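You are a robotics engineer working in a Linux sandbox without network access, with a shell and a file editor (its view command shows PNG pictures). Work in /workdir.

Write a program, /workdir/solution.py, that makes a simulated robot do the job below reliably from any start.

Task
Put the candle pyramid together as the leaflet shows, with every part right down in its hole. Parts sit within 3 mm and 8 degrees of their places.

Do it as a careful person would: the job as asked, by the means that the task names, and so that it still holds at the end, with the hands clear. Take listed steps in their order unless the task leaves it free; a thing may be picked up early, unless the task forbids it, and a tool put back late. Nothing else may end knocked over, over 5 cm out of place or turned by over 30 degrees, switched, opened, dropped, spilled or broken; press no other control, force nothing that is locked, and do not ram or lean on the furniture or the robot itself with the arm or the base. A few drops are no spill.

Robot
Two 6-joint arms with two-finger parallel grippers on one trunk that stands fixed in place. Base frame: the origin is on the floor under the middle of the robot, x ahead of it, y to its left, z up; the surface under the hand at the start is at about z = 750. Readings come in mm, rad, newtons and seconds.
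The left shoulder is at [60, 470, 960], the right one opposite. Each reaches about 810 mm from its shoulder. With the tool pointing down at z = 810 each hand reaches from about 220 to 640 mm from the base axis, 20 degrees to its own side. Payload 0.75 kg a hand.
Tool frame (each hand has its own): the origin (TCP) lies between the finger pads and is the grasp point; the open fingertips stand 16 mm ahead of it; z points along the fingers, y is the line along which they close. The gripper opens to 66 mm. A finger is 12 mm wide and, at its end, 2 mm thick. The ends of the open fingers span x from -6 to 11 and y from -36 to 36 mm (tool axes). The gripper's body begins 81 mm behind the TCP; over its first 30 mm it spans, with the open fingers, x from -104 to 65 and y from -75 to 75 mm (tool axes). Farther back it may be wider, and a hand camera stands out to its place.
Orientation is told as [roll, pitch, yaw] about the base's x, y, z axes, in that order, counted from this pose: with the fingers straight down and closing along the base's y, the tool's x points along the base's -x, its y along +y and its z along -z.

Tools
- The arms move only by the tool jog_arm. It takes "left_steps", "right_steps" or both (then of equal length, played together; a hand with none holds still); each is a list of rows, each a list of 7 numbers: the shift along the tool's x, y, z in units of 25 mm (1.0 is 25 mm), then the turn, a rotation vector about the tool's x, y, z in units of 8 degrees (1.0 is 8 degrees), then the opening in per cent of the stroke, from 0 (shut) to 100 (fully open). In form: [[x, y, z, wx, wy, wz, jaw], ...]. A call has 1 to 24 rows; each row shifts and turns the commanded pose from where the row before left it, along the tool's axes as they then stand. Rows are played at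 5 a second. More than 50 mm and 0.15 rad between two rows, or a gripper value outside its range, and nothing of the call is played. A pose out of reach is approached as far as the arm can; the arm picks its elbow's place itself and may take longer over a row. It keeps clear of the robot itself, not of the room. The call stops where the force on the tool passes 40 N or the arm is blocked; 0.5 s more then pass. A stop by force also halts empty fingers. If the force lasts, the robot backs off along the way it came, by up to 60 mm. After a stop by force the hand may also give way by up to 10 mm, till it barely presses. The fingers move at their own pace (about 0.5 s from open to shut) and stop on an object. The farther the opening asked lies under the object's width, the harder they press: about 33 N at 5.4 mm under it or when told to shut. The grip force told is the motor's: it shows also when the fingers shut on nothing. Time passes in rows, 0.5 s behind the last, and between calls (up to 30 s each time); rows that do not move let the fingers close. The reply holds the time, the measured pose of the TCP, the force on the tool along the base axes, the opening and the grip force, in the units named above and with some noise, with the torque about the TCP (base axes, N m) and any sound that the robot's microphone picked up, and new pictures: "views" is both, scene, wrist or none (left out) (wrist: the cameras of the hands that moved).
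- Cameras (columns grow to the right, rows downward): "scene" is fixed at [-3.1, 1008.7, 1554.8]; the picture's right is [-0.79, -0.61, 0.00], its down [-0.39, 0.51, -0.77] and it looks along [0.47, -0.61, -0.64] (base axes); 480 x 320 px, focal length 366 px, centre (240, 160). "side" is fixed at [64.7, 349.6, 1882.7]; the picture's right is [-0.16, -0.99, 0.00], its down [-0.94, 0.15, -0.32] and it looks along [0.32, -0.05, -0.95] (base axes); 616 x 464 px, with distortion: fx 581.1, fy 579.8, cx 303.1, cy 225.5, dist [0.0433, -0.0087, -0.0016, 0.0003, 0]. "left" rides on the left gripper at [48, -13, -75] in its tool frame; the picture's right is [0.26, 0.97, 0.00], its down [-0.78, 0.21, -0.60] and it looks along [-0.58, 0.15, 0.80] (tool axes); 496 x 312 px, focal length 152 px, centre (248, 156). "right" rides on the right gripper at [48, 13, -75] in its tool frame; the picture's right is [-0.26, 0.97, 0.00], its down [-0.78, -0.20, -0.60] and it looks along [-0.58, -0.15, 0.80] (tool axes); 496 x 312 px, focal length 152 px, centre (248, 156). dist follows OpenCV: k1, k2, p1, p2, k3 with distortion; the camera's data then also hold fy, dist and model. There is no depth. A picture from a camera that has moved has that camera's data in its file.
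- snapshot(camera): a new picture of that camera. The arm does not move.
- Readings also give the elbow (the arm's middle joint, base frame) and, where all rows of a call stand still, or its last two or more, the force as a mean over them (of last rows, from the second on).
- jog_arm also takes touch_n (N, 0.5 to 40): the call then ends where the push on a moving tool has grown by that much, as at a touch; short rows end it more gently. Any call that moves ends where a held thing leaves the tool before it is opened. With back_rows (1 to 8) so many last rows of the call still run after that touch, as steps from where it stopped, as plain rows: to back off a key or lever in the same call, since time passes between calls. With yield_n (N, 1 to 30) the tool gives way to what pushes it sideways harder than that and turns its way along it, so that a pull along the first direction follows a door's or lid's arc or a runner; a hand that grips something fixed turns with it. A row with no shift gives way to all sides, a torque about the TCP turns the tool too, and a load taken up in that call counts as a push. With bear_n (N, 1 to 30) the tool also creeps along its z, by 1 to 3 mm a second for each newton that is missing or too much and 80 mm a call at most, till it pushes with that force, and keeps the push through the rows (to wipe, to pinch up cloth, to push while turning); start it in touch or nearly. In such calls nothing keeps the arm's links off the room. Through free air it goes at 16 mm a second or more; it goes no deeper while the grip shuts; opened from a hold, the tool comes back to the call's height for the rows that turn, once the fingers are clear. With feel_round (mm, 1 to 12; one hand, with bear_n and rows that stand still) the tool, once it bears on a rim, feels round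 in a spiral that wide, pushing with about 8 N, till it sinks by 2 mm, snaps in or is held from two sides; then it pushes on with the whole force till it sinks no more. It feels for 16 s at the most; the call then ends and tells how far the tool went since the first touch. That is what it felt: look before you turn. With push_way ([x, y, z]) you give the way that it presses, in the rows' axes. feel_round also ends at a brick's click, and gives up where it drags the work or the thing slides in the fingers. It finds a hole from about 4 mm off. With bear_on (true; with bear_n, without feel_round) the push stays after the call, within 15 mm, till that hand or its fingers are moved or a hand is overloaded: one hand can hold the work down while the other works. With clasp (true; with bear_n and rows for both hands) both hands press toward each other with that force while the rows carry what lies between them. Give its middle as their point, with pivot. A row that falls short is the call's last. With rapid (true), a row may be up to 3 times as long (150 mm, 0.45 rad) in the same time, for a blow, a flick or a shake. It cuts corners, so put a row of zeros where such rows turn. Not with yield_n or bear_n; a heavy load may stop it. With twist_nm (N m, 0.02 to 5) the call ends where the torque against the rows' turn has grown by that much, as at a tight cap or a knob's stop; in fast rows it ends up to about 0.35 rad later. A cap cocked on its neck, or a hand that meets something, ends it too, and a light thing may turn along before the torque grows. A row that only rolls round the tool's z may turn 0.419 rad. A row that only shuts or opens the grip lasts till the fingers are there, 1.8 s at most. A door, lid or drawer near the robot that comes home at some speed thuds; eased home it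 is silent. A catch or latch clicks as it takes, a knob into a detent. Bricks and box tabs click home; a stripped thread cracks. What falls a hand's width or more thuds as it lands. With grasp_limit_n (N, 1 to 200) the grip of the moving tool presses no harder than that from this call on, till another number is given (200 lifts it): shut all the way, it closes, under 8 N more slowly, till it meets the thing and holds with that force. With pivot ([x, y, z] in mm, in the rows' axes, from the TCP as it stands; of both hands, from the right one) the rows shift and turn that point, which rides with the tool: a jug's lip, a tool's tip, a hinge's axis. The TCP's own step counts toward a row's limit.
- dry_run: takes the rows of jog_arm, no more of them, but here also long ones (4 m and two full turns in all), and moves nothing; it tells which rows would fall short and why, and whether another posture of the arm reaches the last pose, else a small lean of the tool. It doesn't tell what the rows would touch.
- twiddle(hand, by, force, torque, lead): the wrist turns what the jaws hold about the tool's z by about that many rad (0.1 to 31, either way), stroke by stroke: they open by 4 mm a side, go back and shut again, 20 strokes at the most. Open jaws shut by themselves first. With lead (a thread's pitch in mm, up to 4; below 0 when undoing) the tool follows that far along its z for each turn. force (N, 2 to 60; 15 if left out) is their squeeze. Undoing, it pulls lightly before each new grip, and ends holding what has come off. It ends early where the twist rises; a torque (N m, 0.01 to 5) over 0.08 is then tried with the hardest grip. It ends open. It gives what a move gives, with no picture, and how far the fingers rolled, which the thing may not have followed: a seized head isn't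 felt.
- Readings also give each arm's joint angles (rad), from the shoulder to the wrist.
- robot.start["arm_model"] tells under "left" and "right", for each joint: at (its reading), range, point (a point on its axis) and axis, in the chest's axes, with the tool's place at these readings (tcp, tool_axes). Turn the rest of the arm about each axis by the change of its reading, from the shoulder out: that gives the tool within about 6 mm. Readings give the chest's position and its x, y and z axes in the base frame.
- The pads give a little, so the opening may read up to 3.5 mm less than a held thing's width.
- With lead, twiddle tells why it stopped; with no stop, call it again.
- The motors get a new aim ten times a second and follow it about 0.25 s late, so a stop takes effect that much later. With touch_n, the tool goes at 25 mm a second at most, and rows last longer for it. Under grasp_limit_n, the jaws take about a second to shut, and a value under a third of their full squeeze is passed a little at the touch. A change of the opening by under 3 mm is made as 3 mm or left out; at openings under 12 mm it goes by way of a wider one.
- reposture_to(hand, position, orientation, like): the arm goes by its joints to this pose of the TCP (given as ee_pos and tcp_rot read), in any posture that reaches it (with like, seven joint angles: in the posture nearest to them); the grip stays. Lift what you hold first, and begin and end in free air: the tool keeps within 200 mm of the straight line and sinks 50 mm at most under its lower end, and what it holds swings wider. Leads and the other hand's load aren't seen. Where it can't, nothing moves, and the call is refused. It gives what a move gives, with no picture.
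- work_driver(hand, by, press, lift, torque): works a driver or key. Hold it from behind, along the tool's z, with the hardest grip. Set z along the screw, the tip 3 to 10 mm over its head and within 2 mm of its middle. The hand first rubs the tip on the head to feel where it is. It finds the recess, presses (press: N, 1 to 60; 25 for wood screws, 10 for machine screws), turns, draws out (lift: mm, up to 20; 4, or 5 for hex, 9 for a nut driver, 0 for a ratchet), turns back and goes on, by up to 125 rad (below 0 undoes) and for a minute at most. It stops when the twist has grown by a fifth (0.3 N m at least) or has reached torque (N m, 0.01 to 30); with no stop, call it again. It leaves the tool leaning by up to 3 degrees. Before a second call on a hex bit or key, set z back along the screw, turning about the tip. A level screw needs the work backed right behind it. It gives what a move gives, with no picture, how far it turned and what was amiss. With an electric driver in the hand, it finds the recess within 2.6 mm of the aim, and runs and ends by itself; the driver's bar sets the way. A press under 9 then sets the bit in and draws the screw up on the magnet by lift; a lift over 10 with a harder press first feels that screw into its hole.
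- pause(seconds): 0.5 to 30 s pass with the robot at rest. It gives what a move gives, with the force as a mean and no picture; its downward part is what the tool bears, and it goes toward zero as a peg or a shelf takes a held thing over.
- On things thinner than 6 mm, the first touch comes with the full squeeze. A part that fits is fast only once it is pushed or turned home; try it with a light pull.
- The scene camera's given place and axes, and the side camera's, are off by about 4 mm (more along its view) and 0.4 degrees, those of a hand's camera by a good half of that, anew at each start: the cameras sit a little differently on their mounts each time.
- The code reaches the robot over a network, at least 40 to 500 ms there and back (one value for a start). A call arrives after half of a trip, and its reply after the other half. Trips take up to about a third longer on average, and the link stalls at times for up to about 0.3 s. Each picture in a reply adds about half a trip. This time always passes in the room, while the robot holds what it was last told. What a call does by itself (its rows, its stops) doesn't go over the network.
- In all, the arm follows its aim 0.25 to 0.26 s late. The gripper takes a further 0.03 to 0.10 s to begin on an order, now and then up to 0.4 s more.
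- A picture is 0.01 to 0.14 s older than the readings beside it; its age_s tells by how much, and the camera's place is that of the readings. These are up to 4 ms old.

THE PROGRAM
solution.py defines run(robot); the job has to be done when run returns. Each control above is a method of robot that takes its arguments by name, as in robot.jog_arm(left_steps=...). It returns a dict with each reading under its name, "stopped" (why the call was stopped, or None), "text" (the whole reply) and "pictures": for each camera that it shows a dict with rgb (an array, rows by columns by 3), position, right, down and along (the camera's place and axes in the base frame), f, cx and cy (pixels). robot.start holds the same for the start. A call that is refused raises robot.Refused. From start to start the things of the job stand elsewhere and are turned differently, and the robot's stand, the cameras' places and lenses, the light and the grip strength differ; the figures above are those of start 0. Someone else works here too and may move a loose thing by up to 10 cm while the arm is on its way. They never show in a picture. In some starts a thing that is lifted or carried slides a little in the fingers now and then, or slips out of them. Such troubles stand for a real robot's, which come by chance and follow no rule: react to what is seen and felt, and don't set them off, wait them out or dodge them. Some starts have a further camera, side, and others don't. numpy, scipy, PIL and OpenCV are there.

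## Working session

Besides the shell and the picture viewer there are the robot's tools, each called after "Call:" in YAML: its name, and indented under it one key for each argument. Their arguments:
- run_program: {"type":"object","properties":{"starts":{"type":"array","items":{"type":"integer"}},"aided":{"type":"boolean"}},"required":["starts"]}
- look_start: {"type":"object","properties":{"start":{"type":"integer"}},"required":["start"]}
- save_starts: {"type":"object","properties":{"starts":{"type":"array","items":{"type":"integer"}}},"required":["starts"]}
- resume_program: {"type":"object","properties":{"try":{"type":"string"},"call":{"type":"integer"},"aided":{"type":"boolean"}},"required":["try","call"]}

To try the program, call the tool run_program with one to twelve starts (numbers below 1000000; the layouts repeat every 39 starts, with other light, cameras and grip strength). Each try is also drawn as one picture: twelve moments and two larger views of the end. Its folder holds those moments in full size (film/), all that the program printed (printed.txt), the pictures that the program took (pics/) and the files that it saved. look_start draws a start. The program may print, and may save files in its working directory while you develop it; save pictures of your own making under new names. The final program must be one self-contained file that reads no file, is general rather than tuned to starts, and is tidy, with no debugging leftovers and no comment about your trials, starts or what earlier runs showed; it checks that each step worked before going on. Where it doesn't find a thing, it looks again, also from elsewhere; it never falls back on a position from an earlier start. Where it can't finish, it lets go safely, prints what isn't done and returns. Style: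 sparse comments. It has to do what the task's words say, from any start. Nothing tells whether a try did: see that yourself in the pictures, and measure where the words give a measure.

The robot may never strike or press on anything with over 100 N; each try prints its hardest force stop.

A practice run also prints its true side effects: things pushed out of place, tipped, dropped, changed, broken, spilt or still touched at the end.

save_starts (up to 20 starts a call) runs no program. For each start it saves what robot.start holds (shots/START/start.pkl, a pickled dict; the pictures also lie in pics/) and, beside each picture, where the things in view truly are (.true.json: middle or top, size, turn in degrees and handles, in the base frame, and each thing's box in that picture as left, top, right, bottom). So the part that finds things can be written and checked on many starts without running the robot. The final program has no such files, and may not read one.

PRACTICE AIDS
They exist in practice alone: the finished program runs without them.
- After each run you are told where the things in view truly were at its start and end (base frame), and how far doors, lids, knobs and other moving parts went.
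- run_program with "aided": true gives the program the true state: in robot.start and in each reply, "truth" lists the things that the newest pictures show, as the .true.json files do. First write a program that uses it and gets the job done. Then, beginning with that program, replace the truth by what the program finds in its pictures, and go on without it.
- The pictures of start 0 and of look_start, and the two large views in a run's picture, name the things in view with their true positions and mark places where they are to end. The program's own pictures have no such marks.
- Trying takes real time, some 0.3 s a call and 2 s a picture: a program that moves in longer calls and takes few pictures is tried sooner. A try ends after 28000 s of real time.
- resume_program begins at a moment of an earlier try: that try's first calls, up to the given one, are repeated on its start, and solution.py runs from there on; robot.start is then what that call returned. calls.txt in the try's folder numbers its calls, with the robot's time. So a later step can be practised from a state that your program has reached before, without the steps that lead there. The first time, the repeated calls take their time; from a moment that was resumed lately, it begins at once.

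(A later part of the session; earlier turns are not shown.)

```bash
cd /workdir && cat src/i_hands.py
```

```text
# ---------------------------------------------------------------- taking and leaving parts

def matched(kind, T, like):
    """Among a part's equal poses, the one that is nearest to `like`."""
    if not kind.folds:
        return pose(T[:3, 3], swing(like[:3, 2], T[:3, 2]) @ like[:3, :3])
    return min((T @ spin(a) for a in kind.spins()), key=lambda U: norm(gap(U, like)[3:]))


def at_rest(part, seat):
    """The pose that a part has in a seat, counted from what the seat is on; a vane droops a little."""
    droop = spin(4 * DEG, Y, (12, 0, 0)) if part.kind is VANE and seat.final else np.eye(4)
    return matched(part.kind, seat.T @ droop, inv(seat.on.world()) @ part.world())


def track(cell, views, part, *drifts):
    """Fits a part to fresh views, allowing it ever larger moves. Tells how well they bear it out, None if hidden."""
    riders = {rider.node: (at_rest(rider, rider.seat), spread(0.4, 2)) for rider in cell.riders(part) if rider.seat}
    targets, best = [part.node, *riders], None
    start = [node.T for node in targets]
    if support(views, targets)[1] < 12:
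        return None
    for k, drift in enumerate(drifts):
        for node, T in zip(targets, start):
            node.T = T
        if k:
            align(views, targets, part.node, part.cov + drift)
        cov = fit(views, targets, {part.node: (start[0], part.cov + drift), **riders}, ROUGH[2:] + FINE)[part.node]
        score, count = support(views, targets)
        if best is None or score > best[0] + 0.05 + 3 / (count + 1):
            best = score, [node.T for node in targets], cov
        if score > 0.8:
            break
    score, poses, part.cov = best if best[0] > 0.4 else (best[0], start, part.cov)
    for node, T in zip(targets, poses):
        node.T = T
    return score


def hovering(part):
    """How far a loose part seems to be above its holder or the mat."""
    holder = in_holder(part)
    if holder is not None:
        return part.node.T[2, 3] - holder[2, 3]
    return lowest(part) if abs(lowest(part)) < 3 else 0.0


def track_loose(cell, view, part):
    """A picture tells least along the line of sight; there, what the part rests on tells more."""
    key = part.node.T[:3, :3] @ part.kind.key
    score = (track_seated(cell, [view], part) if part.seat else
             track(cell, [view], part, about(spread(0.3, 1), key), about(spread((6, 6, 1.5), 10), key)))
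    if score is not None and score < 0.45:
        raise Lost(part)
    if part.node.parent is cell.kit:
        ray = unit(apply(part.world(), part.kind.key) - view.eye()) @ cell.kit.T[:3, :3]
        part.node.T = shifted(part.node.T, ray * 0.8 * hovering(part) / max(-ray[2], 0.5))


def wick(view, T):
    """Whether a bright line shows where a candle at this pose has its wick, from -1 to 1; 0 if that can't be told."""
    sight = apply(T, 73 * Z) - view.eye()
    along, across = np.mgrid[72:74.1:0.5, -4:4.1:0.5]
    aside = unit(cross(T[:3, 2], sight))
    uv = view.project(T[:3, 3] + along[..., None] * T[:3, 2] + across[..., None] * aside)[0]
    if not view.inside(uv).all() or norm(sight) > 230 or view.cast(uv[2, 2::6])[0].min() < norm(sight) - 2:
        return 0.0
    shade = np.log(cv2.remap(view.rgb, np.float32(uv), None, cv2.INTER_LINEAR).min(2) + 20.0).mean(0)
    line = (shade[5:-5] - np.maximum(shade[:-10], shade[10:])).max()
    on_dark = max(shade[:4].max(), shade[-4:].max()) < 4.9
    return float(np.clip(line / 0.18 - 1, -1, 1) if on_dark else line > 0.4)


def turned_round(view, part):
    """Posts and candles are much alike at both ends. Adds up what the views tell, and turns the pose if need be."""
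    if part.kind not in (POST, CANDLE) or part.arm or in_holder(part) is not None:
        return False
    middle, start, found = 69.5 if part.kind is POST else 34.6, part.node.T, []
    for T in (start, start @ spin(math.pi, X, Z * middle)):
        part.node.T = T
        fit([view], [part.node], {part.node: (T, about(spread(0.7, 1), T[:3, 2] * middle))}, ROUGH[2:] + FINE)
        e = Edges(view, [part.node], 1.0)
        ends = np.abs(apply(inv(part.world()), e.W)[:, 2] - middle) > 0.8 * middle
        edges = (e.borne()[ends] - 0.5).sum()
        found.append(edges if part.kind is POST else 0.2 * edges + 5 * wick(view, part.world()))
    part.right_way_round += found[0] - found[1]
    if part.right_way_round < 0:
        part.right_way_round = 2.5 - part.right_way_round
        return True
    part.node.T = start
    return False


def find_tip(view, part):
    """A candle that slides along its axis changes only its end in the picture; this looks along the axis for that."""
    e, along = Edges(view, [part.node], 1.0), np.arange(-10, 6.1, 0.25)
    end = apply(inv(part.node.world()), e.W)[:, 2] < 4.3
    if end.sum() < 6 or (e.outer[end] == BRASS).mean() > 0.3:
        return
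    uv = view.project(e.W[end] + along[:, None, None] * part.node.world()[:3, 2])[0]
    shade = np.log(cv2.GaussianBlur(view.rgb.astype(np.float32), (0, 0), 0.7) + 20)
    a, b = (cv2.remap(shade, np.float32(uv + side * e.normal[end]), None, cv2.INTER_LINEAR) for side in (-1, 1))
    step = np.median(np.linalg.norm(a - b, axis=2), axis=1)
    here = step[np.abs(along) < 0.8].max()
    peaks = along[1:-1][(step[1:-1] > step[:-2]) & (step[1:-1] >= step[2:]) & (step[1:-1] > max(0.4, 2.2 * here))]
    if here < 0.28 and len(peaks):
        part.node.T = part.node.T @ pose(Z * min(peaks, key=abs))


def track_held(cell, view, part):
    """A held part keeps to the pads' plane; it may swing about their middle, or slide down between them."""
    if part.kind is CANDLE and clearance(cell, part, part.node.world()) > 5:
        find_tip(view, part)
    pad, down = PAD - part.node.T[:3, 3], np.r_[part.arm.hand()[2, :3] * (1, 0, 1), 0, 0, 0]
    slip = np.outer(down, down)
    score = track(cell, [view], part, about(spread((0.12, 0.08, 0.12), 0.4) + 0.05 * slip, pad),
                  about(spread((0.5, 0.2, 0.5), (3, 8, 3)) + 12 * slip, pad))
    if score is not None and score < 0.4:
        score = track(cell, [view], part, about(spread(1, 1), pad),
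                      about(spread((4, 0.3, 4), (6, 30, 6)) + 40 * slip, pad))
    if score is not None and score < 0.35:
        raise Lost(part)


def rest_on_rim(view, part, excess):
    """Corrects how a held part hangs, given that it rests on a rim and is lower by `excess` than it seems."""
    R, pad, pushed = part.node.parent.T[:3, :3], PAD - part.node.T[:3, 3], max(-excess, 0)
    ray, up, swung = unit(part.node.world()[:3, 3] - view.eye()) @ R, R[2], cross(pad, Y)
    ways = np.array([np.r_[ray, 0, 0, 0], np.r_[up * (1, 0, 1), 0, 0, 0] * 0.4 * pushed,
                     np.r_[swung, Y] * 3 * DEG * pushed * min(abs(swung @ up) / 23, 1) ** 2])
    rates = ways[:, :3] @ up
    part.node.T = nudge(part.node.T, -min(excess, 1.6) * rates @ ways / (rates @ rates + 0.25))


def orient(cell, views, part):
    """Finds how the disc or the hub is turned, from its holes and from what it carries; small turns are likelier."""
    node, start, found = part.node, part.node.T, []
    targets = [node] + [rider.node for rider in cell.riders(part) if rider.seat]

    def evidence(T):
        node.T = T
        score, count = support(views, targets)
        return (score - 0.33) * count

    half = 180 if len(targets) > 1 else 90 if part.kind is DISC else 30
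    turns = np.radians(np.arange(-half, half, 3))
    scan = np.array([evidence(start @ spin(turn)) for turn in turns])
    peaks = np.nonzero((scan >= np.roll(scan, 1)) & (scan > np.roll(scan, -1)))[0]
    for turn in (0.0, *turns[peaks[np.argsort(-scan[peaks])][:half // 30 + 1]]):
        node.T = start @ spin(turn)
        cov = fit(views, targets, {node: (node.T, spread(0.3, (0.5, 0.5, 3)))}, ROUGH[2:] + FINE[:3])[node]
        found.append((evidence(node.T) - min(abs(turn), 1) * (10 if len(targets) > 1 else 1), len(found), node.T, cov))
    node.T, part.cov = max(found)[2:]
    return support(views, targets)[0]


def track_seated(cell, views, part):
    """The disc and the hub turn freely, and the frame may lean."""
    score = track(cell, views, part, spread((0.2, 0.2, 0.05), (0.3, 0.3, 3)), spread((0.4, 0.4, 0.1), (0.8, 0.8, 15)),
                  spread((4, 4, 0.2), (2.5, 2.5, 6)))
    if score is not None and part.kind in (DISC, HUB):
        holes, count = support(views, [part.node], HOLE)
        if score < 0.55 or holes < 0.6 and count > 10:
            return orient(cell, views, part)
    return score


def track_carrier(cell, views, seat):
    for part in cell.parts:
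        if part.node is seat.on:
            score = track_seated(cell, views, part)
            if score is not None and score < 0.4:
                raise Lost(part)


def seize(cell, part, stance):
    """Shuts the fingers on a part. False if it turns out to lie otherwise than the plan assumed."""
    arm, grasp = stance.arm, stance.grasp

    def goal(back):
        return shifted(matched(part.kind, part.world(), stance.T) @ grasp.T, stance.way * back)

    def review(view):
        for other in cell.parts:
            near = norm(apply(other.world(), other.kind.key) - goal(0)[:3, 3]) < 110
            if other is part or near and not other.seat and not part.tries:
                track_loose(cell, view, other)

    if not part.arm:
        park(cell, cell.other(arm))
    arm.opening = stance.opening / 0.66
    reach(cell, arm, lambda: goal(BACK_OFF), review)
    for back, tolerance in ((13, 1.5), (0, 0.7), (0, 0.7), (0, None)):
        view = cell.look(arm)
        track_loose(cell, view, part)
        if turned_round(view, part):
            withdraw(cell, arm)
            return False
        moved, left = gap(goal(0), stance.T @ grasp.T), gap(goal(0), arm.hand())
        changed = norm(moved[:3]) > 4 or norm(moved[3:]) > 7 * DEG
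        if back and (changed or arm.solve(shifted(goal(0), Z * stance.rise)) is None):
            return False
        if tolerance is None or norm(left[:3]) < 1.0:
            break
        slide(cell, arm, goal(back), 6.0, tolerance)
    cell.grip(arm, 0)
    if not (-4.5 < arm.width - grasp.width < 2.5 or grasp.askew and arm.width < 16) or arm.width < 1.2:
        cell.grip(arm, stance.opening)
        back_off(cell, arm, stance.way)
        raise Trouble('the grip on the %s is wrong' % part.kind.name)
    return True


def note_held(part, stance):
    T = inv(stance.arm.hand()) @ part.world()
    pinched = apply(matched(part.kind, T, inv(stance.grasp.T)) @ stance.grasp.T, PAD)
    T = shifted(T, -Y * pinched[1])
    part.hang(stance.arm, T, about(spread((0.8, 0.3, 0.6), 2), PAD - T[:3, 3]))


def find_roll(cell, view, part, grasp):
    """A vane that is caught askew rolls flat between the pads, or part of the way."""
    start, found = part.node.T, []
    for share in (1, 0.75, 0.5, 0.25, 0):
        part.node.T = start @ spin(share * grasp.askew, X, apply(grasp.T, PAD))
        part.cov = about(spread(1.5, 4), PAD - part.node.T[:3, 3])
        found.append((track(cell, [view], part, spread(0.1, 0.1), spread(1, 4)) or 0, share, part.node.T, part.cov))
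    part.node.T, part.cov = max(found)[2:]


def take(cell, part, stance):
    """Grasps a part and lifts it clear."""
    if not seize(cell, part, stance):
        return False
    part.right_way_round += 12 * (in_holder(part) is not None)
    note_held(part, stance)
    slide(cell, stance.arm, shifted(stance.arm.hand(), Z * stance.rise), 5.0, point=part.node.T[:3, 3])
    view = cell.look(stance.arm)
    if stance.grasp.askew:
        find_roll(cell, view, part, stance.grasp)
    track_held(cell, view, part)
    return True


def hand_over(cell, part):
    """Passes a held part on to the other hand."""
    giver, before = part.arm, (part.node.T, part.cov)
    q, stance = meeting(cell, part)
    travel(cell, giver, q)
    cell.look(giver)
    part.cov = about(spread(7, 3), PAD - part.node.T[:3, 3])
    try:
        for _ in range(3):
            stance.T = part.world()
            if seize(cell, part, stance):
                note_held(part, stance)
                break
        else:
            raise Trouble('the hands do not meet')
    finally:
        if part.arm is giver:
            part.hang(giver, *before)
    cell.grip(giver, giver.width + 10)
    back_off(cell, giver, -giver.hand()[:3, 2])
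    park(cell, giver)
    track_held(cell, cell.look(part.arm), part)


def lean(part):
    """How far the top of the cross frame or of the hub stands off its place."""
    top = Z * part.kind.key[2]
    return norm((apply(part.world(), top) - apply(part.seat.world(), top))[:2])


def straighten(cell, part, turn=0.0):
    """Takes hold of the cross frame or the hub where it sits, sets the frame upright by it and, if asked, turns it."""
    upright, found = matched(part.kind, part.seat.world(), part.world()), []
    for arm, turn in itertools.product(cell.arms, {turn, turn / 2}):
        site = Site(cell, arm, part, part.world(), 0)
        change = upright @ spin(turn) @ inv(part.world())
        for grasp in FINIAL if part.kind is HUB else part.kind.grasps:
            site.reached[grasp] = sorted((max(cost, awkwardness(arm, end)), a) for cost, a in site.reachable(grasp)
                                         for end in [arm.solve(change @ site.T @ spin(a) @ grasp.T)] if end is not None)
            stance = site.stance(grasp)
            if stance:
                found.append((stance.cost + grasp.cost - 3 * abs(turn), len(found), stance, turn))
    if not found:
        raise Trouble('there is no hold on the %s' % part.kind.name)
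    stance, turn = min(found)[2:]
    arm = stance.arm
    if not seize(cell, part, stance):
        return
    T = matched(part.kind, part.seat.world(), part.world()) @ spin(turn)
    pads, held = arm.hand() @ pose(PAD), apply(inv(part.world()) @ arm.hand(), PAD)
    goal = pose(np.r_[apply(T, held)[:2], pads[2, 3]], rot(Z * turn) @ pads[:3, :3]) @ pose(-PAD)
    try:
        slide(cell, arm, goal, 5.0)
        part.rest(T, spread((1, 1, 0.2), (1, 1, 3)), part.seat.on, part.seat)
        cell.look(arm, pressed=True)
        slide(cell, arm, nudge(goal, 0.7 * gap(arm.hand(), arm.node.T) * (1, 1, 0, 0, 0, 0)), 3.0, 0.7)
    finally:
        cell.grip(arm, stance.opening)
    back_off(cell, arm, rot(Z * turn) @ stance.way)
    track_loose(cell, cell.look(arm), part)


def grasp_now(part, planned):
    """The planned grasp, corrected to how the part hangs in the hand."""
    grasp = Grasp((0, 0, 0), 0, 0, planned.width, 0)
    grasp.T = inv(matched(part.kind, part.node.T, inv(planned.T)))
    return grasp


class Search:
    """Where a hole may be, counted from where the pictures put it; a tip finds it from about `slack` mm off."""

    GRID = np.moveaxis(np.mgrid[-20:21, -20:21], 0, -1) / 2.75

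    def __init__(self, slack, sight):
        self.slack, self.veer = slack, np.zeros(2)
        square = dot(self.GRID, self.GRID) - 0.5 * (self.GRID @ sight[:2]) ** 2
        self.chance = sum(share * np.exp(-square / 2 / s ** 2) / s ** 2 for share, s in ((4, 1.0), (1, 3.0)))

    def best(self):
        return self.slack * self.GRID.reshape(-1, 2)[cv2.GaussianBlur(self.chance, (0, 0), 2.5).argmax()]

    def missed(self, landing):
        self.veer = np.clip(self.veer + 0.4 * (landing - self.best()), -1.2, 1.2)
        d = self.GRID - landing / self.slack
        self.chance *= 1 - 0.85 * np.exp(-dot(d, d) / 2)


class Insertion:
    """Lowers a held part into a seat, aiming by the hand's camera and trying around the aim where a rim stops it."""

    def __init__(self, cell, part, seat, stance):
        self.cell, self.part, self.seat, self.stance, self.arm = cell, part, seat, stance, stance.arm
        self.offset = np.zeros(3)

    def goal(self, height):
        T = shifted(matched(self.part.kind, self.seat.world(), self.stance.T), Z * height + self.offset)
        return T @ grasp_now(self.part, self.stance.grasp).T

    def entrance(self):
        """The pose from which the part is lowered; a little lower than planned where the arm is at its limit."""
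        return first_reached(self.arm, [self.goal(self.stance.rise + self.seat.drop - less) for less in (0, 3, 6, 9)])

    def miss(self, T=None):
        """Where the part's tip is from the aim at the bottom of the seat."""
        return (self.part.world() if T is None else T)[:3, 3] - self.seat.world()[:3, 3] - self.offset

    def observe(self, pressed=False):
        self.view = self.cell.look(self.arm, pressed)
        track_carrier(self.cell, [self.view], self.seat)
        track_held(self.cell, self.view, self.part)
        return self.miss(self.part.node.world())

    def strayed(self, shift, turn):
        """Whether the hand's pose at the seat has come to differ this much from the planned one."""
        change = gap(shifted(self.goal(self.seat.drop), -self.offset), self.stance.T @ self.stance.grasp.T)
        return norm(change[:3]) > shift or norm(change[3:]) > turn * DEG

    def review(self, view=None):
        """Chooses the stance anew if the part has shifted in the hand or the seat has turned."""
        if view:
            track_carrier(self.cell, [view], self.seat)
            track_held(self.cell, view, self.part)
        if self.strayed(2.5, 4):
            stance = site_at(self.cell, self.arm, self.part, self.seat).stance(grasp_now(self.part, self.stance.grasp))
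            if stance is None:
                raise Trouble('the %s hangs badly in the hand' % self.part.kind.name)
            self.stance = stance

    def approach(self):
        self.review()
        reach(self.cell, self.arm, self.entrance, self.review)
        self.observe()

    def move(self, height, step=6.0):
        slide(self.cell, self.arm, self.goal(height), step)

    def aim(self, gate, hover):
        """Holds the tip where turning the shoulder alone takes it through the rim; gives that turn for each mm."""
        for k in range(4):
            if gate == self.seat.gates[0] and self.strayed(7, 10):
                withdraw(self.cell, self.arm)
                self.approach()
            q, tip = solved(self.arm, self.goal(gate - 0.5)), self.part.node.T[:3, 3]
            arc = self.arm.jacobian(q, tip)[:3, 1]
            slide(self.cell, self.arm, self.arm.hand(q + SHOULDER * hover / arc[2]), 4.0, 0.45, tip, unit(arc))
            miss = self.observe()
            aside = norm((miss + arc * (gate - 0.5 - miss[2]) / arc[2])[:2])
            if aside < 0.6 and abs(miss[2] - gate - hover) < 2.5:
                break
            if k and aside > 1.8 and gate == self.seat.gates[0]:
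                hover = min(hover + 4, 12)
        return SHOULDER / -arc[2]

    def peck(self, gate, down):
        """Dips the tip toward a rim; tells where it got to from the aim."""
        start, length = self.arm.q, self.miss()[2] - gate + 5
        self.cell.follow(self.arm, [start + down * length * share for share in (0.3, 0.65, 1)])
        miss = self.observe(True)
        if gate - 2.5 < miss[2] < gate - 1.3:
            self.cell.follow(self.arm, [start + down * (length + more) for more in (1.5, 3)])
            miss = self.observe(True)
        return miss

    def enter(self, gate, floor):
        """Takes the tip through a rim and on to the height `floor`, or as near to that as it goes freely."""
        search = Search(0.55 if self.part.kind is VANE else 0.85, unit(self.seat.world()[:3, 3] - self.view.eye()))
        hover = 5.0
        for _ in range(24 if self.part.kind is VANE else 14):
            self.offset = np.r_[search.best() - search.veer, 0]
            down, start = self.aim(gate, hover), self.arm.q
            *landing, height = self.peck(gate, down) + self.offset
            if height < gate - 2.5:
                self.offset = np.r_[landing, 0] * 0.6 * (norm(self.part.node.T[:3, 3] - PAD) < 80)
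                if self.sink(floor):
                    return
                height = self.observe(True)[2]
                if height < max(gate - 6, floor + 2.5):
                    return
            search.missed(np.array(landing))
            hover = 3.5 + np.clip(height - gate - 1, 0, 4)
            if abs(height - gate) > 0.8:
                rest_on_rim(self.view, self.part, height - gate)
            self.cell.follow(self.arm, [start - down])
        raise Trouble('the %s does not go in' % self.part.kind.name)

    def sink(self, height):
        """Goes down in short steps for as long as the part follows. Tells whether it got there."""
        while self.miss()[2] > height + 1:
            before = self.miss()[2]
            self.move(max(before - 5, height), 3.0)
            if self.miss()[2] > max(before - 0.4 * min(5, before - height), height + 1):
                return False
        return True

    def square(self):
        """Stands the part upright in its hole, so that it doesn't rock when it is let go."""
        for _ in range(3):
            self.offset = np.r_[self.observe(True)[:2] + self.offset[:2], 0] * 0.6
            if angle(self.part.node.world()[:3, 2], self.seat.world()[:3, 2]) < 0.35 * DEG:
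                return
            error = gap(self.arm.hand(), self.arm.node.T) * (0.7, 0.7, 0, 0, 0, 0)
            slide(self.cell, self.arm, nudge(self.goal(self.miss()[2]), error), 3.0, 0.4)

    def run(self):
        cell, arm, gates, drop = self.cell, self.arm, self.seat.gates, self.seat.drop
        self.approach()
        for gate, floor in zip(gates, [g + HOVER for g in gates[1:]] + [drop + 0.5 - min(self.part.tries, 2)]):
            if self.miss()[2] > gate + HOVER + 8:
                self.move(gate + HOVER - 4, 5.0)
                self.observe()
            self.enter(gate, floor)
        if not gates:
            self.sink(0.0)
        if self.part.kind is POST and self.seat.final:
            self.square()
        T = shifted(self.part.world(), -Z * self.miss()[2])
        cell.grip(arm, self.stance.opening)
        self.part.rest(T, spread(0.5, 1), self.seat.on)
        back_off(cell, arm, self.stance.way)


def seated(cell, views, part, seat, strict=False):
    """Measures a part that should be in a seat, and notes whether it is."""
    track_carrier(cell, views, seat)
    target = seat.on.world() @ at_rest(part, seat)
    play = 10.0 if part.kind in (CROSS, HUB) and seat.final and not strict else 0.0
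    part.rest(target, spread((0.3 + play / 3, 0.3 + play / 3, 2.5), 2), seat.on)
    score = track(cell, views, part, spread(0.1, 0.1), spread((4, 4, 7), 8))
    if score is not None and score < 0.45:
        raise Lost(part)
    d, tilt = gap(part.world(), target), angle(part.world()[:3, 2], target[:3, 2])
    aside, above = (2.2, 2.0) if strict else (3.5 + play, 2.6)
    good = score is not None and norm(d[:2]) < aside and d[2] < above and tilt < 8 * DEG
    if good and seat.final:
        part.rest(shifted(part.world(), -Z * d[2]), spread((1, 1, 0.15), 1), seat.on, seat)
        track(cell, views, part, spread(0.1, 0.1))
    return good


MAT_MIDDLE, MAT_GYRATION = np.array([np.mean(MAT_X), np.mean(MAT_Y), 0]), 270.0
HANDLES = [(np.array((x, y, z)), 30.2, (0, 180)) for x in (-165, -125, -85) for y, z in ((170, 13), (-245, 12))] + [
    (np.array((-170.4, -135, 13)), 40.2, (0, 90, 180, 270))]


def handle(cell, shift):
    """The arm, the tool's pose on the kit and the rack's width that pull the board this way and keep it straightest."""
    found, askew = [], gap(cell.kit.T, cell.room.T)[5]
    for arm, (at, width, headings) in itertools.product(cell.arms, HANDLES):
        sweep, lever = Sweep(cell, arm, width + 22, alone=True), cell.kit.T[:3, :3] @ (at - MAT_MIDDLE)
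        turn = 0.8 * cross(lever, shift)[2] / (MAT_GYRATION ** 2 + lever @ lever)
        for heading, tilt in itertools.product(headings, range(-20, 61, 10)):
            grasp = Grasp(at, heading * DEG, tilt, width, 0).T
            T = cell.kit.T @ grasp
            path = [arm.solve(shifted(T, d - T[:3, 2] * back)) for d in (0, 1.2 * shift) for back in (0, BACK_OFF)]
            if all(q is not None for q in path) and min(sweep.room(q) for q in path[:2]) > 2.5:
                cost = max(awkwardness(arm, q) for q in path) + abs(askew + turn) / (1.5 * DEG) + abs(tilt) / 60
                cost += max(0, 22 - sweep.room(path[1], enough=22.0)) / 8
                found.append((cost, len(found), arm, grasp, width))
    if not found:
        raise Trouble('the board has no free handle')
    return min(found)[2:]


def drag(cell, shift):
    """Pulls the kit's board across the table by one of its racks."""
    arm, grasp, width = handle(cell, shift)
    park(cell, cell.other(arm))
    arm.opening = (width + 22) / 0.66
    reach(cell, arm, lambda: cell.kit.T @ grasp @ pose(-BACK_OFF * Z), lambda view: None)
    for back in (15, 0):
        cell.look(arm)
        slide(cell, arm, cell.kit.T @ grasp @ pose(-back * Z), 6.0, 1.2)
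    cell.grip(arm, 0)
    start, lead = arm.hand(), 8 * unit(shift)
    try:
        for _ in range(4 if abs(arm.width - width) < 5 else 0):
            goals = [shifted(start, shift + lead * share) for share in (1, 0.5, 0)]
            slide(cell, arm, first_reached(arm, goals), 3.0)
            left = (shift - gap(arm.hand(), start)[:3]) * (1, 1, 0)
            lead = lead + left
            if norm(left) < 5 or norm(lead) > 45:
                break
    finally:
        cell.kit.T = shifted(cell.kit.T, gap(arm.hand(), start)[:3] * (1, 1, 0))
        cell.resync(arm)
        cell.grip(arm, width + 22)
    back_off(cell, arm, -arm.hand()[:3, 2])
    cell.follow_kit(cell.overview())
    for each in cell.arms:
        each.lose_bearings()
    cell.look(arm)
```

```bash
cd /workdir && cat src/j_job.py
```

```text
# ---------------------------------------------------------------- the job

LEAFLET = DISC, FIR, SNOWMAN, POST, CROSS, CANDLE, HUB, VANE
UNSEEN = Shape().box(OTHER, (-290, 130), (-480, 440), (0, 175), edges=False).done()
SHIFTS = [far * np.array([-math.cos(a), math.sin(a), 0])
          for far, ways in ((0, [0]), (30, [0]), (64, [-40, 0, 35]), (100, [-25, 0, 25])) for a in np.radians(ways)]
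NEAREST_BASE, MOST_STEPS, MOST_MISHAPS = 435.0, 160, 14
LOOKOUTS = {'left': ((-150, 300), (20, 320), (-160, 80), (-10, 0), (-170, -120), (0, -170)),
            'right': ((-160, -360), (20, -350), (-80, -200))}


class Job:
    def __init__(self, robot):
        self.cell, self.shifts_tried = Cell(robot), set()
        self.known = self.stowed = self.checked = False
        self.surveys = self.drags = self.audits = self.nudges = self.turns = 0

    def loose(self, kind):
        return [part for part in self.cell.parts if part.kind is kind and not part.seat]

    def lacking(self, kind):
        return kind.count - sum(part.kind is kind and part.seat is not None for part in self.cell.parts)

    def all_known(self):
        return len(self.cell.parts) == sum(kind.count for kind in KINDS)

    def begin(self):
        cell = self.cell
        cell.calibrate()
        for _ in range(2):
            if cell.find_kit():
                return
            for arm in cell.arms:
                cell.follow(arm, np.linspace(arm.q, solved(arm, pose(PARKS[arm.side], tool(0))), 20))
        raise Trouble('the kit is not to be seen')

    def tour(self, arm):
        """Views of the mat from above, from other places on each survey."""
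        cell, views, vary = self.cell, [], min(self.surveys, 1)
        park(cell, cell.other(arm))
        for x, y in LOOKOUTS[arm.side]:
            target, slope = apply(cell.kit.T, (x, y, 20) + vary * RNG.uniform(-35, 35, 3) * (1, 1, 0)), 0.85
            slope += vary * RNG.uniform(-0.15, 0.12)
            q = vantage(cell, arm, target, 270, lambda sight, far: far / 150 + 1.5 * abs(sight[2] + slope))
            if q is not None:
                travel(cell, arm, q)
                views.append(cell.look(arm))
        return [view for view in views if view.sure]

    def survey(self):
        """Checks the known parts and searches for the others."""
        cell = self.cell
        cell.hazards = [(UNSEEN, cell.kit.T)]
        views = [view for view in map(cell.look, cell.arms) if view.sure]
        for arm in cell.arms:
            views += self.tour(arm)
            least = 0.5 if self.all_known() else 0.65
            for part in list(cell.parts):
                self.check(nearest_views(cell.dress(views), part, 3), part, least)
            Finder(cell, views + cell.overview()).search()
            if self.all_known() and self.surveys < 2:
                break
        for kind in LEAFLET:
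            for part in self.loose(kind):
                self.recognise(cell.dress(views), part)
        cell.hazards, self.known, self.surveys = [], True, self.surveys + 1
        for part in self.loose(POST) + self.loose(CANDLE):
            self.tell_ends(part)

    def tell_ends(self, part):
        """Looks at a fallen post or candle from the side till it is plain which end is which."""
        cell, axis, middle = self.cell, part.world()[:3, 2], apply(part.world(), part.kind.shape.middle)
        arms = sorted(cell.arms, key=lambda arm: norm(middle - arm.shoulder))
        for arm, askew, slope in [(arm, *way) for arm in arms for way in ((0, 0.85), (0.4, 0.7), (-0.4, 0.7))]:
            if part.right_way_round > 11 or in_holder(part) is not None:
                return
            q = vantage(cell, arm, middle, 100,
                        lambda sight, far: far / 50 + 2 * abs(sight @ axis - askew) + abs(sight[2] + slope))
            if q is not None:
                park(cell, cell.other(arm))
                travel(cell, arm, q)
                view = cell.look(arm)
                track_loose(cell, view, part)
                turned_round(view, part)

    def check(self, views, part, least):
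        """Forgets a part that the views don't bear out; a seated one has the benefit of the doubt and a closer look."""
        cell, gone = self.cell, False
        if not part.seat:
            gone = not views or (track(cell, views, part, spread(0.5, 1), spread(3, 5)) or 0) < least
        elif views and support(views, [part.node])[0] < 0.65:
            score = track_seated(cell, views, part) or 1
            try:
                gone = score < 0.55 and not self.verify(part) and score < 0.33
            except Lost as lost:
                gone = lost.part is part
        if gone:
            cell.forget(part)

    def recognise(self, views, part):
        """Notes a part that was found in its seat."""
        for seat in vacant(self.cell, part, seats_of(self.cell, part.kind)):
            d = gap(part.world(), matched(part.kind, seat.world(), part.world()))
            if norm(d[:3]) < 5 and norm(d[3:]) < 10 * DEG:
                seated(self.cell, nearest_views(views, part, 3), part, seat)

    def closer_look(self, arm, part, seat):
        """A sure view of a seat from the side, with the base in it; none if that can't be had."""
        cell, target = self.cell, apply(seat.world(), part.kind.key)
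        others = [(p.kind.shape, p.world()) for p in cell.parts if p is not part]

        def suits(camera):
            eye, (u, v, depth) = camera[:3, 3], apply(inv(camera) @ cell.base.world(), (0, 0, 0))
            in_view = abs(u) < 1.3 * depth and -0.85 * depth < v < 0.3 * depth
            return in_view and cast(others, eye, unit(target - eye)[None])[0][0] > norm(target - eye) - 15

        for slope in (0.45, 0.8):
            q = vantage(cell, arm, target, 130, lambda sight, far: far / 100 + 2 * abs(sight[2] + slope), suits)
            if q is not None:
                travel(cell, arm, q)
                view = cell.look(arm)
                if view.sure:
                    return [view]
        return []

    def verify(self, part):
        """Measures a seated part anew from close by. False if it can't be seen, and then it counts as before."""
        views = self.closer_look(self.cell.left, part, part.seat)
        if support(views, [part.node])[1] < 20:
            return False
        seated(self.cell, views, part, part.seat)
        return True

    def inspect(self, arm, part, seat):
        """Sees whether a part has got into its seat; in doubt, also from the side."""
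        cell = self.cell
        views, good = [cell.look(arm)], False
        with contextlib.suppress(Lost):
            good = seated(cell, views, part, seat, strict=True)
        if not good:
            views = [view for view in views + self.closer_look(arm, part, seat) if view.sure] or views
            good = seated(cell, views, part, seat)
        if good and seat.final and part.kind in (DISC, HUB) and not cell.riders(part):
            orient(cell, views, part)
        return good

    def carry_out(self, move):
        cell, part, arm = self.cell, move.part, move.take.arm
        stance = move.take
        try:
            if not take(cell, part, stance):
                return
            part.moves += 1
            if not move.leave:
                if not self.holder_for(part, 4.0):
                    hand_over(cell, part)
                return self.put_away(part.arm, part)
            stance, self.checked = move.leave, self.checked and not move.seat.final
            Insertion(cell, part, move.seat, stance).run()
            if not move.seat.gates:
                track_loose(cell, cell.look(arm), part)
            elif not self.inspect(arm, part, move.seat):
                raise Trouble('the %s is not right down' % part.kind.name)
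            part.tries = 0
        except Trouble:
            part.tries += 1
            cell.failed.append(stance.T @ stance.grasp.T)
            raise

    def holder_for(self, part, limit=math.inf):
        """The handiest holder that takes a part as it hangs in the hand, with the stance there; or None."""
        found = [(seat, site_at(self.cell, part.arm, part, seat).stance(grasp_as_held(part)))
                 for seat in holders_of(self.cell, part)]
        return min((f for f in found if f[1] and f[1].cost < limit), key=lambda f: f[1].cost, default=None)

    def put_away(self, arm, part):
        """Frees a hand: the part goes into a holder if that works, else it is let go close over the mat."""
        found = part.tries < 3 and self.holder_for(part)
        if not found:
            return self.let_go(arm, part)
        Insertion(self.cell, part, *found).run()
        self.inspect(arm, part, found[0])

    def let_go(self, arm, part):
        cell = self.cell
        hand, rise, opening, way = lay_down(cell, part)
        reach(cell, arm, lambda: shifted(hand, Z * rise), lambda view: None)
        slide(cell, arm, hand, 4.0)
        cell.grip(arm, opening)
        cell.forget(part)
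        self.known = False
        back_off(cell, arm, way)

    def recover(self, trouble):
        """Gets the hands free after a mishap."""
        cell = self.cell
        if not cell.check_kit():
            self.known = False
        for arm in cell.arms:
            part = cell.held(arm)
            if part and arm.width < 1.2:
                cell.forget(part)
                cell.grip(arm, 30)
                self.known = False
            elif part:
                withdraw(cell, arm)
                if isinstance(trouble, Lost) and trouble.part is part or part.tries > 3:
                    self.let_go(arm, part)
                else:
                    part.tries += 1
                    self.put_away(arm, part)
        if isinstance(trouble, Lost):
            if trouble.part in cell.parts and not trouble.part.arm:
                cell.forget(trouble.part)
            self.known = False

    def stow(self, part):
        holders = holders_of(self.cell, part)
        move = Planner(self.cell).plan([part], holders) if holders else None
        if move and (move.cost < 9 or not move.leave):
            self.carry_out(move)

    def open_seats(self, kind):
        """Lists of seats that may be filled next, the preferred list first: far seats go before near ones."""
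        cell = self.cell
        placed = [part for part in cell.parts if part.seat]
        seats = [seat for seat in seats_of(cell, kind)
                 if all(norm(seat.world()[:3, 3] - part.world()[:3, 3]) > 14 for part in placed)]
        seats.sort(key=lambda seat: (not in_the_way(cell, kind, seat), -norm(seat.world()[:3, 3] - cell.left.shoulder)))
        if kind is CANDLE:
            return [[seat, Seat(seat.T, seat.gates, seat.on, True, drop=5.0)] for seat in seats]
        if kind is not VANE or seats and in_the_way(cell, kind, seats[0]):
            return [[seat] for seat in seats]
        # Vanes go in so that they balance, and the hub is turned to suit the arm.
        load = sum((part.seat.T[:2, 3] for part in placed if part.kind is VANE), np.zeros(2))
        even, dial = [seat for seat in seats if norm(load + seat.T[:2, 3]) < 1.1 * SLOT_AT] or seats, {}
        for turn, seat in itertools.product(np.radians(sorted(range(-160, 181, 20), key=abs)), even):
            T = spin(turn) @ seat.T
            if not turn or self.turns < 16:
                heading = round(math.atan2(T[1, 0], T[0, 0]) / DEG) % 360
                dial.setdefault(heading, Seat(T, seat.gates, seat.on, True, turn=turn))
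        return [list(dial.values()), seats]

    def dragged(self):
        return gap(self.cell.kit.T, self.cell.room.T)[:3] * (1, 1, 0)

    def helpful_shift(self, parts, seats, limit):
        """The board's place, counted from where it stood at first, that suits these parts best; None if none helps."""
        cell, before, found = self.cell, self.cell.kit.T, []
        stage = sum(part.seat is not None for part in cell.parts)
        for k, to in enumerate(SHIFTS if self.drags < 12 else ()):
            T, way = shifted(cell.room.T, to), norm(to - self.dragged())
            if way > 20 and T[0, 3] > NEAREST_BASE and (stage, k) not in self.shifts_tried:
                cell.kit.T, planner = T, Planner(cell)
                try:
                    moves = [planner.plan([part], seats) for part in parts]
                finally:
                    cell.kit.T = before
                costs = [move.cost if move else math.inf for move in moves]
                if min(costs) < limit:
                    found.append((np.minimum(costs, 18).mean() + (way + norm(to)) / 70, k))
        if not found:
            return None
        self.shifts_tried.add((stage, min(found)[1]))
        return SHIFTS[min(found)[1]] - 5 * X

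    def overhanging(self):
        return [part for part in self.cell.parts if part.node.parent is self.cell.kit and in_holder(part) is None
                and np.abs(apply(part.node.T, part.kind.points)[:, 0] - np.mean(MAT_X)).max() > np.ptp(MAT_X) / 2 + 10]

    def shift_board(self, to):
        cell, self.nudges = self.cell, 0
        if self.overhanging():
            self.survey()
        for part in self.overhanging():
            self.stow(part)
            if not self.known:
                self.survey()
        for _ in range(4):
            way = to - self.dragged()
            if norm(way) > 16:
                self.drags += 1
                drag(cell, way / math.ceil(norm(way) / 72))

    def advance(self, kind):
        """Brings a part of this kind nearer to a seat, or shifts the board where an arm doesn't reach."""
        cell, choices = self.cell, self.open_seats(kind)
        for seats in choices:
            blocking = [part for seat in seats if not seat.turn for part in in_the_way(cell, kind, seat)]
            for part in blocking:
                if part.kind is not kind and part.moves < 3:
                    part.moves += 1
                    return self.stow(part)
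            parts = [part for part in self.loose(kind) if part in blocking] or self.loose(kind)
            move = Planner(cell).plan(parts, seats)
            cost = move.cost if move else math.inf
            if not (move and move.fair):
                shift = self.helpful_shift(parts, seats, cost - 2)
                if shift is not None:
                    return self.shift_board(shift)
            if cost > 9:
                move = Planner(cell).detour(parts, seats, cost - 1) or move
            if move and move.seat.turn:
                self.turns += 1
                hub = next(part for part in cell.parts if part.node is move.seat.on)
                return straighten(cell, hub, float(np.clip(move.seat.turn, -60 * DEG, 60 * DEG)))
            if move:
                return self.carry_out(move)
        self.known = False
        raise Trouble('there is no way to bring a %s to its place' % kind.name)

    def audit(self):
        """Looks the pyramid over from several sides; what seems amiss gets a closer look."""
        cell, views = self.cell, []
        target = apply(cell.kit.T, (0, 0, 100))
        for arm, side in ((cell.right, 0.5), (cell.left, -0.9), (cell.left, 0.0)):
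            q = vantage(cell, arm, target, 230, lambda sight, far: far / 150 + norm(sight - (0.8, side, -0.5)) * 2)
            if q is not None:
                park(cell, cell.other(arm))
                travel(cell, arm, q)
                views.append(cell.look(arm))
        views, self.audits = [view for view in views if view.sure], self.audits + 1
        for part in sorted((part for part in cell.parts if part.seat), key=lambda part: LEAFLET.index(part.kind)):
            seen, before = nearest_views(views, part, 3), (part.world(), part.cov, part.seat.on, part.seat)
            with contextlib.suppress(Lost):
                if not seen or seated(cell, seen, part, part.seat):
                    continue
            part.rest(*before)
            self.verify(part)

    def step(self):
        """Does the next thing on the leaflet. False when there is none left."""
        cell = self.cell
        kind = next((kind for kind in LEAFLET if self.lacking(kind)), None)
        top = next((part for k in (HUB, CROSS) for part in cell.parts if part.kind is k and part.seat), None)
        if not self.known:
            self.survey()
        elif not self.stowed:
            self.stowed = True
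            for hub in self.loose(HUB):
                self.stow(hub)
        elif kind in (HUB, None) and top and lean(top) > (2.5 if top.kind is HUB else 1.5) and self.nudges < 4:
            self.nudges += 1
            straighten(cell, top)
        elif not kind and norm(self.dragged()) > 42 and self.drags < 20:
            self.checked = False
            self.shift_board(20 * unit(self.dragged()))
        elif kind in (CROSS, HUB, None) and not self.checked and self.audits < 9:
            self.checked = True
            self.audit()
        elif kind and not self.loose(kind):
            self.known = False
            raise Trouble('a %s is missing' % kind.name)
        elif kind:
            self.advance(kind)
        else:
            return False
        return True

    def work(self):
        trouble, mishaps = None, 0
        for _ in range(MOST_STEPS):
            try:
                if trouble:
                    self.recover(trouble)
                    trouble = None
                if not self.step():
                    return
            except Exception as error:
                trouble, mishaps = error, mishaps + 1
                print('trouble:', error)
                if mishaps > MOST_MISHAPS:
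                    return

    def finish(self):
        """Frees the hands, takes them away and tells what isn't done."""
        cell = self.cell
        for arm in cell.arms:
            try:
                withdraw(cell, arm)
                if cell.held(arm):
                    self.let_go(arm, cell.held(arm))
                park(cell, arm)
            except Exception as error:
                print('trouble:', error)
        undone = ['%d x %s' % (self.lacking(kind), kind.name) for kind in LEAFLET if self.lacking(kind)]
        undone += ['the frame leans' for part in cell.parts if part.kind is HUB and part.seat and lean(part) > 4]
        print('not done: ' + ', '.join(undone) if undone else 'the pyramid is complete')


def run(robot):
    job = Job(robot)
    try:
        job.begin()
    except Trouble as error:
        print('nothing is done:', error)
        return
    job.work()
    job.finish()
```

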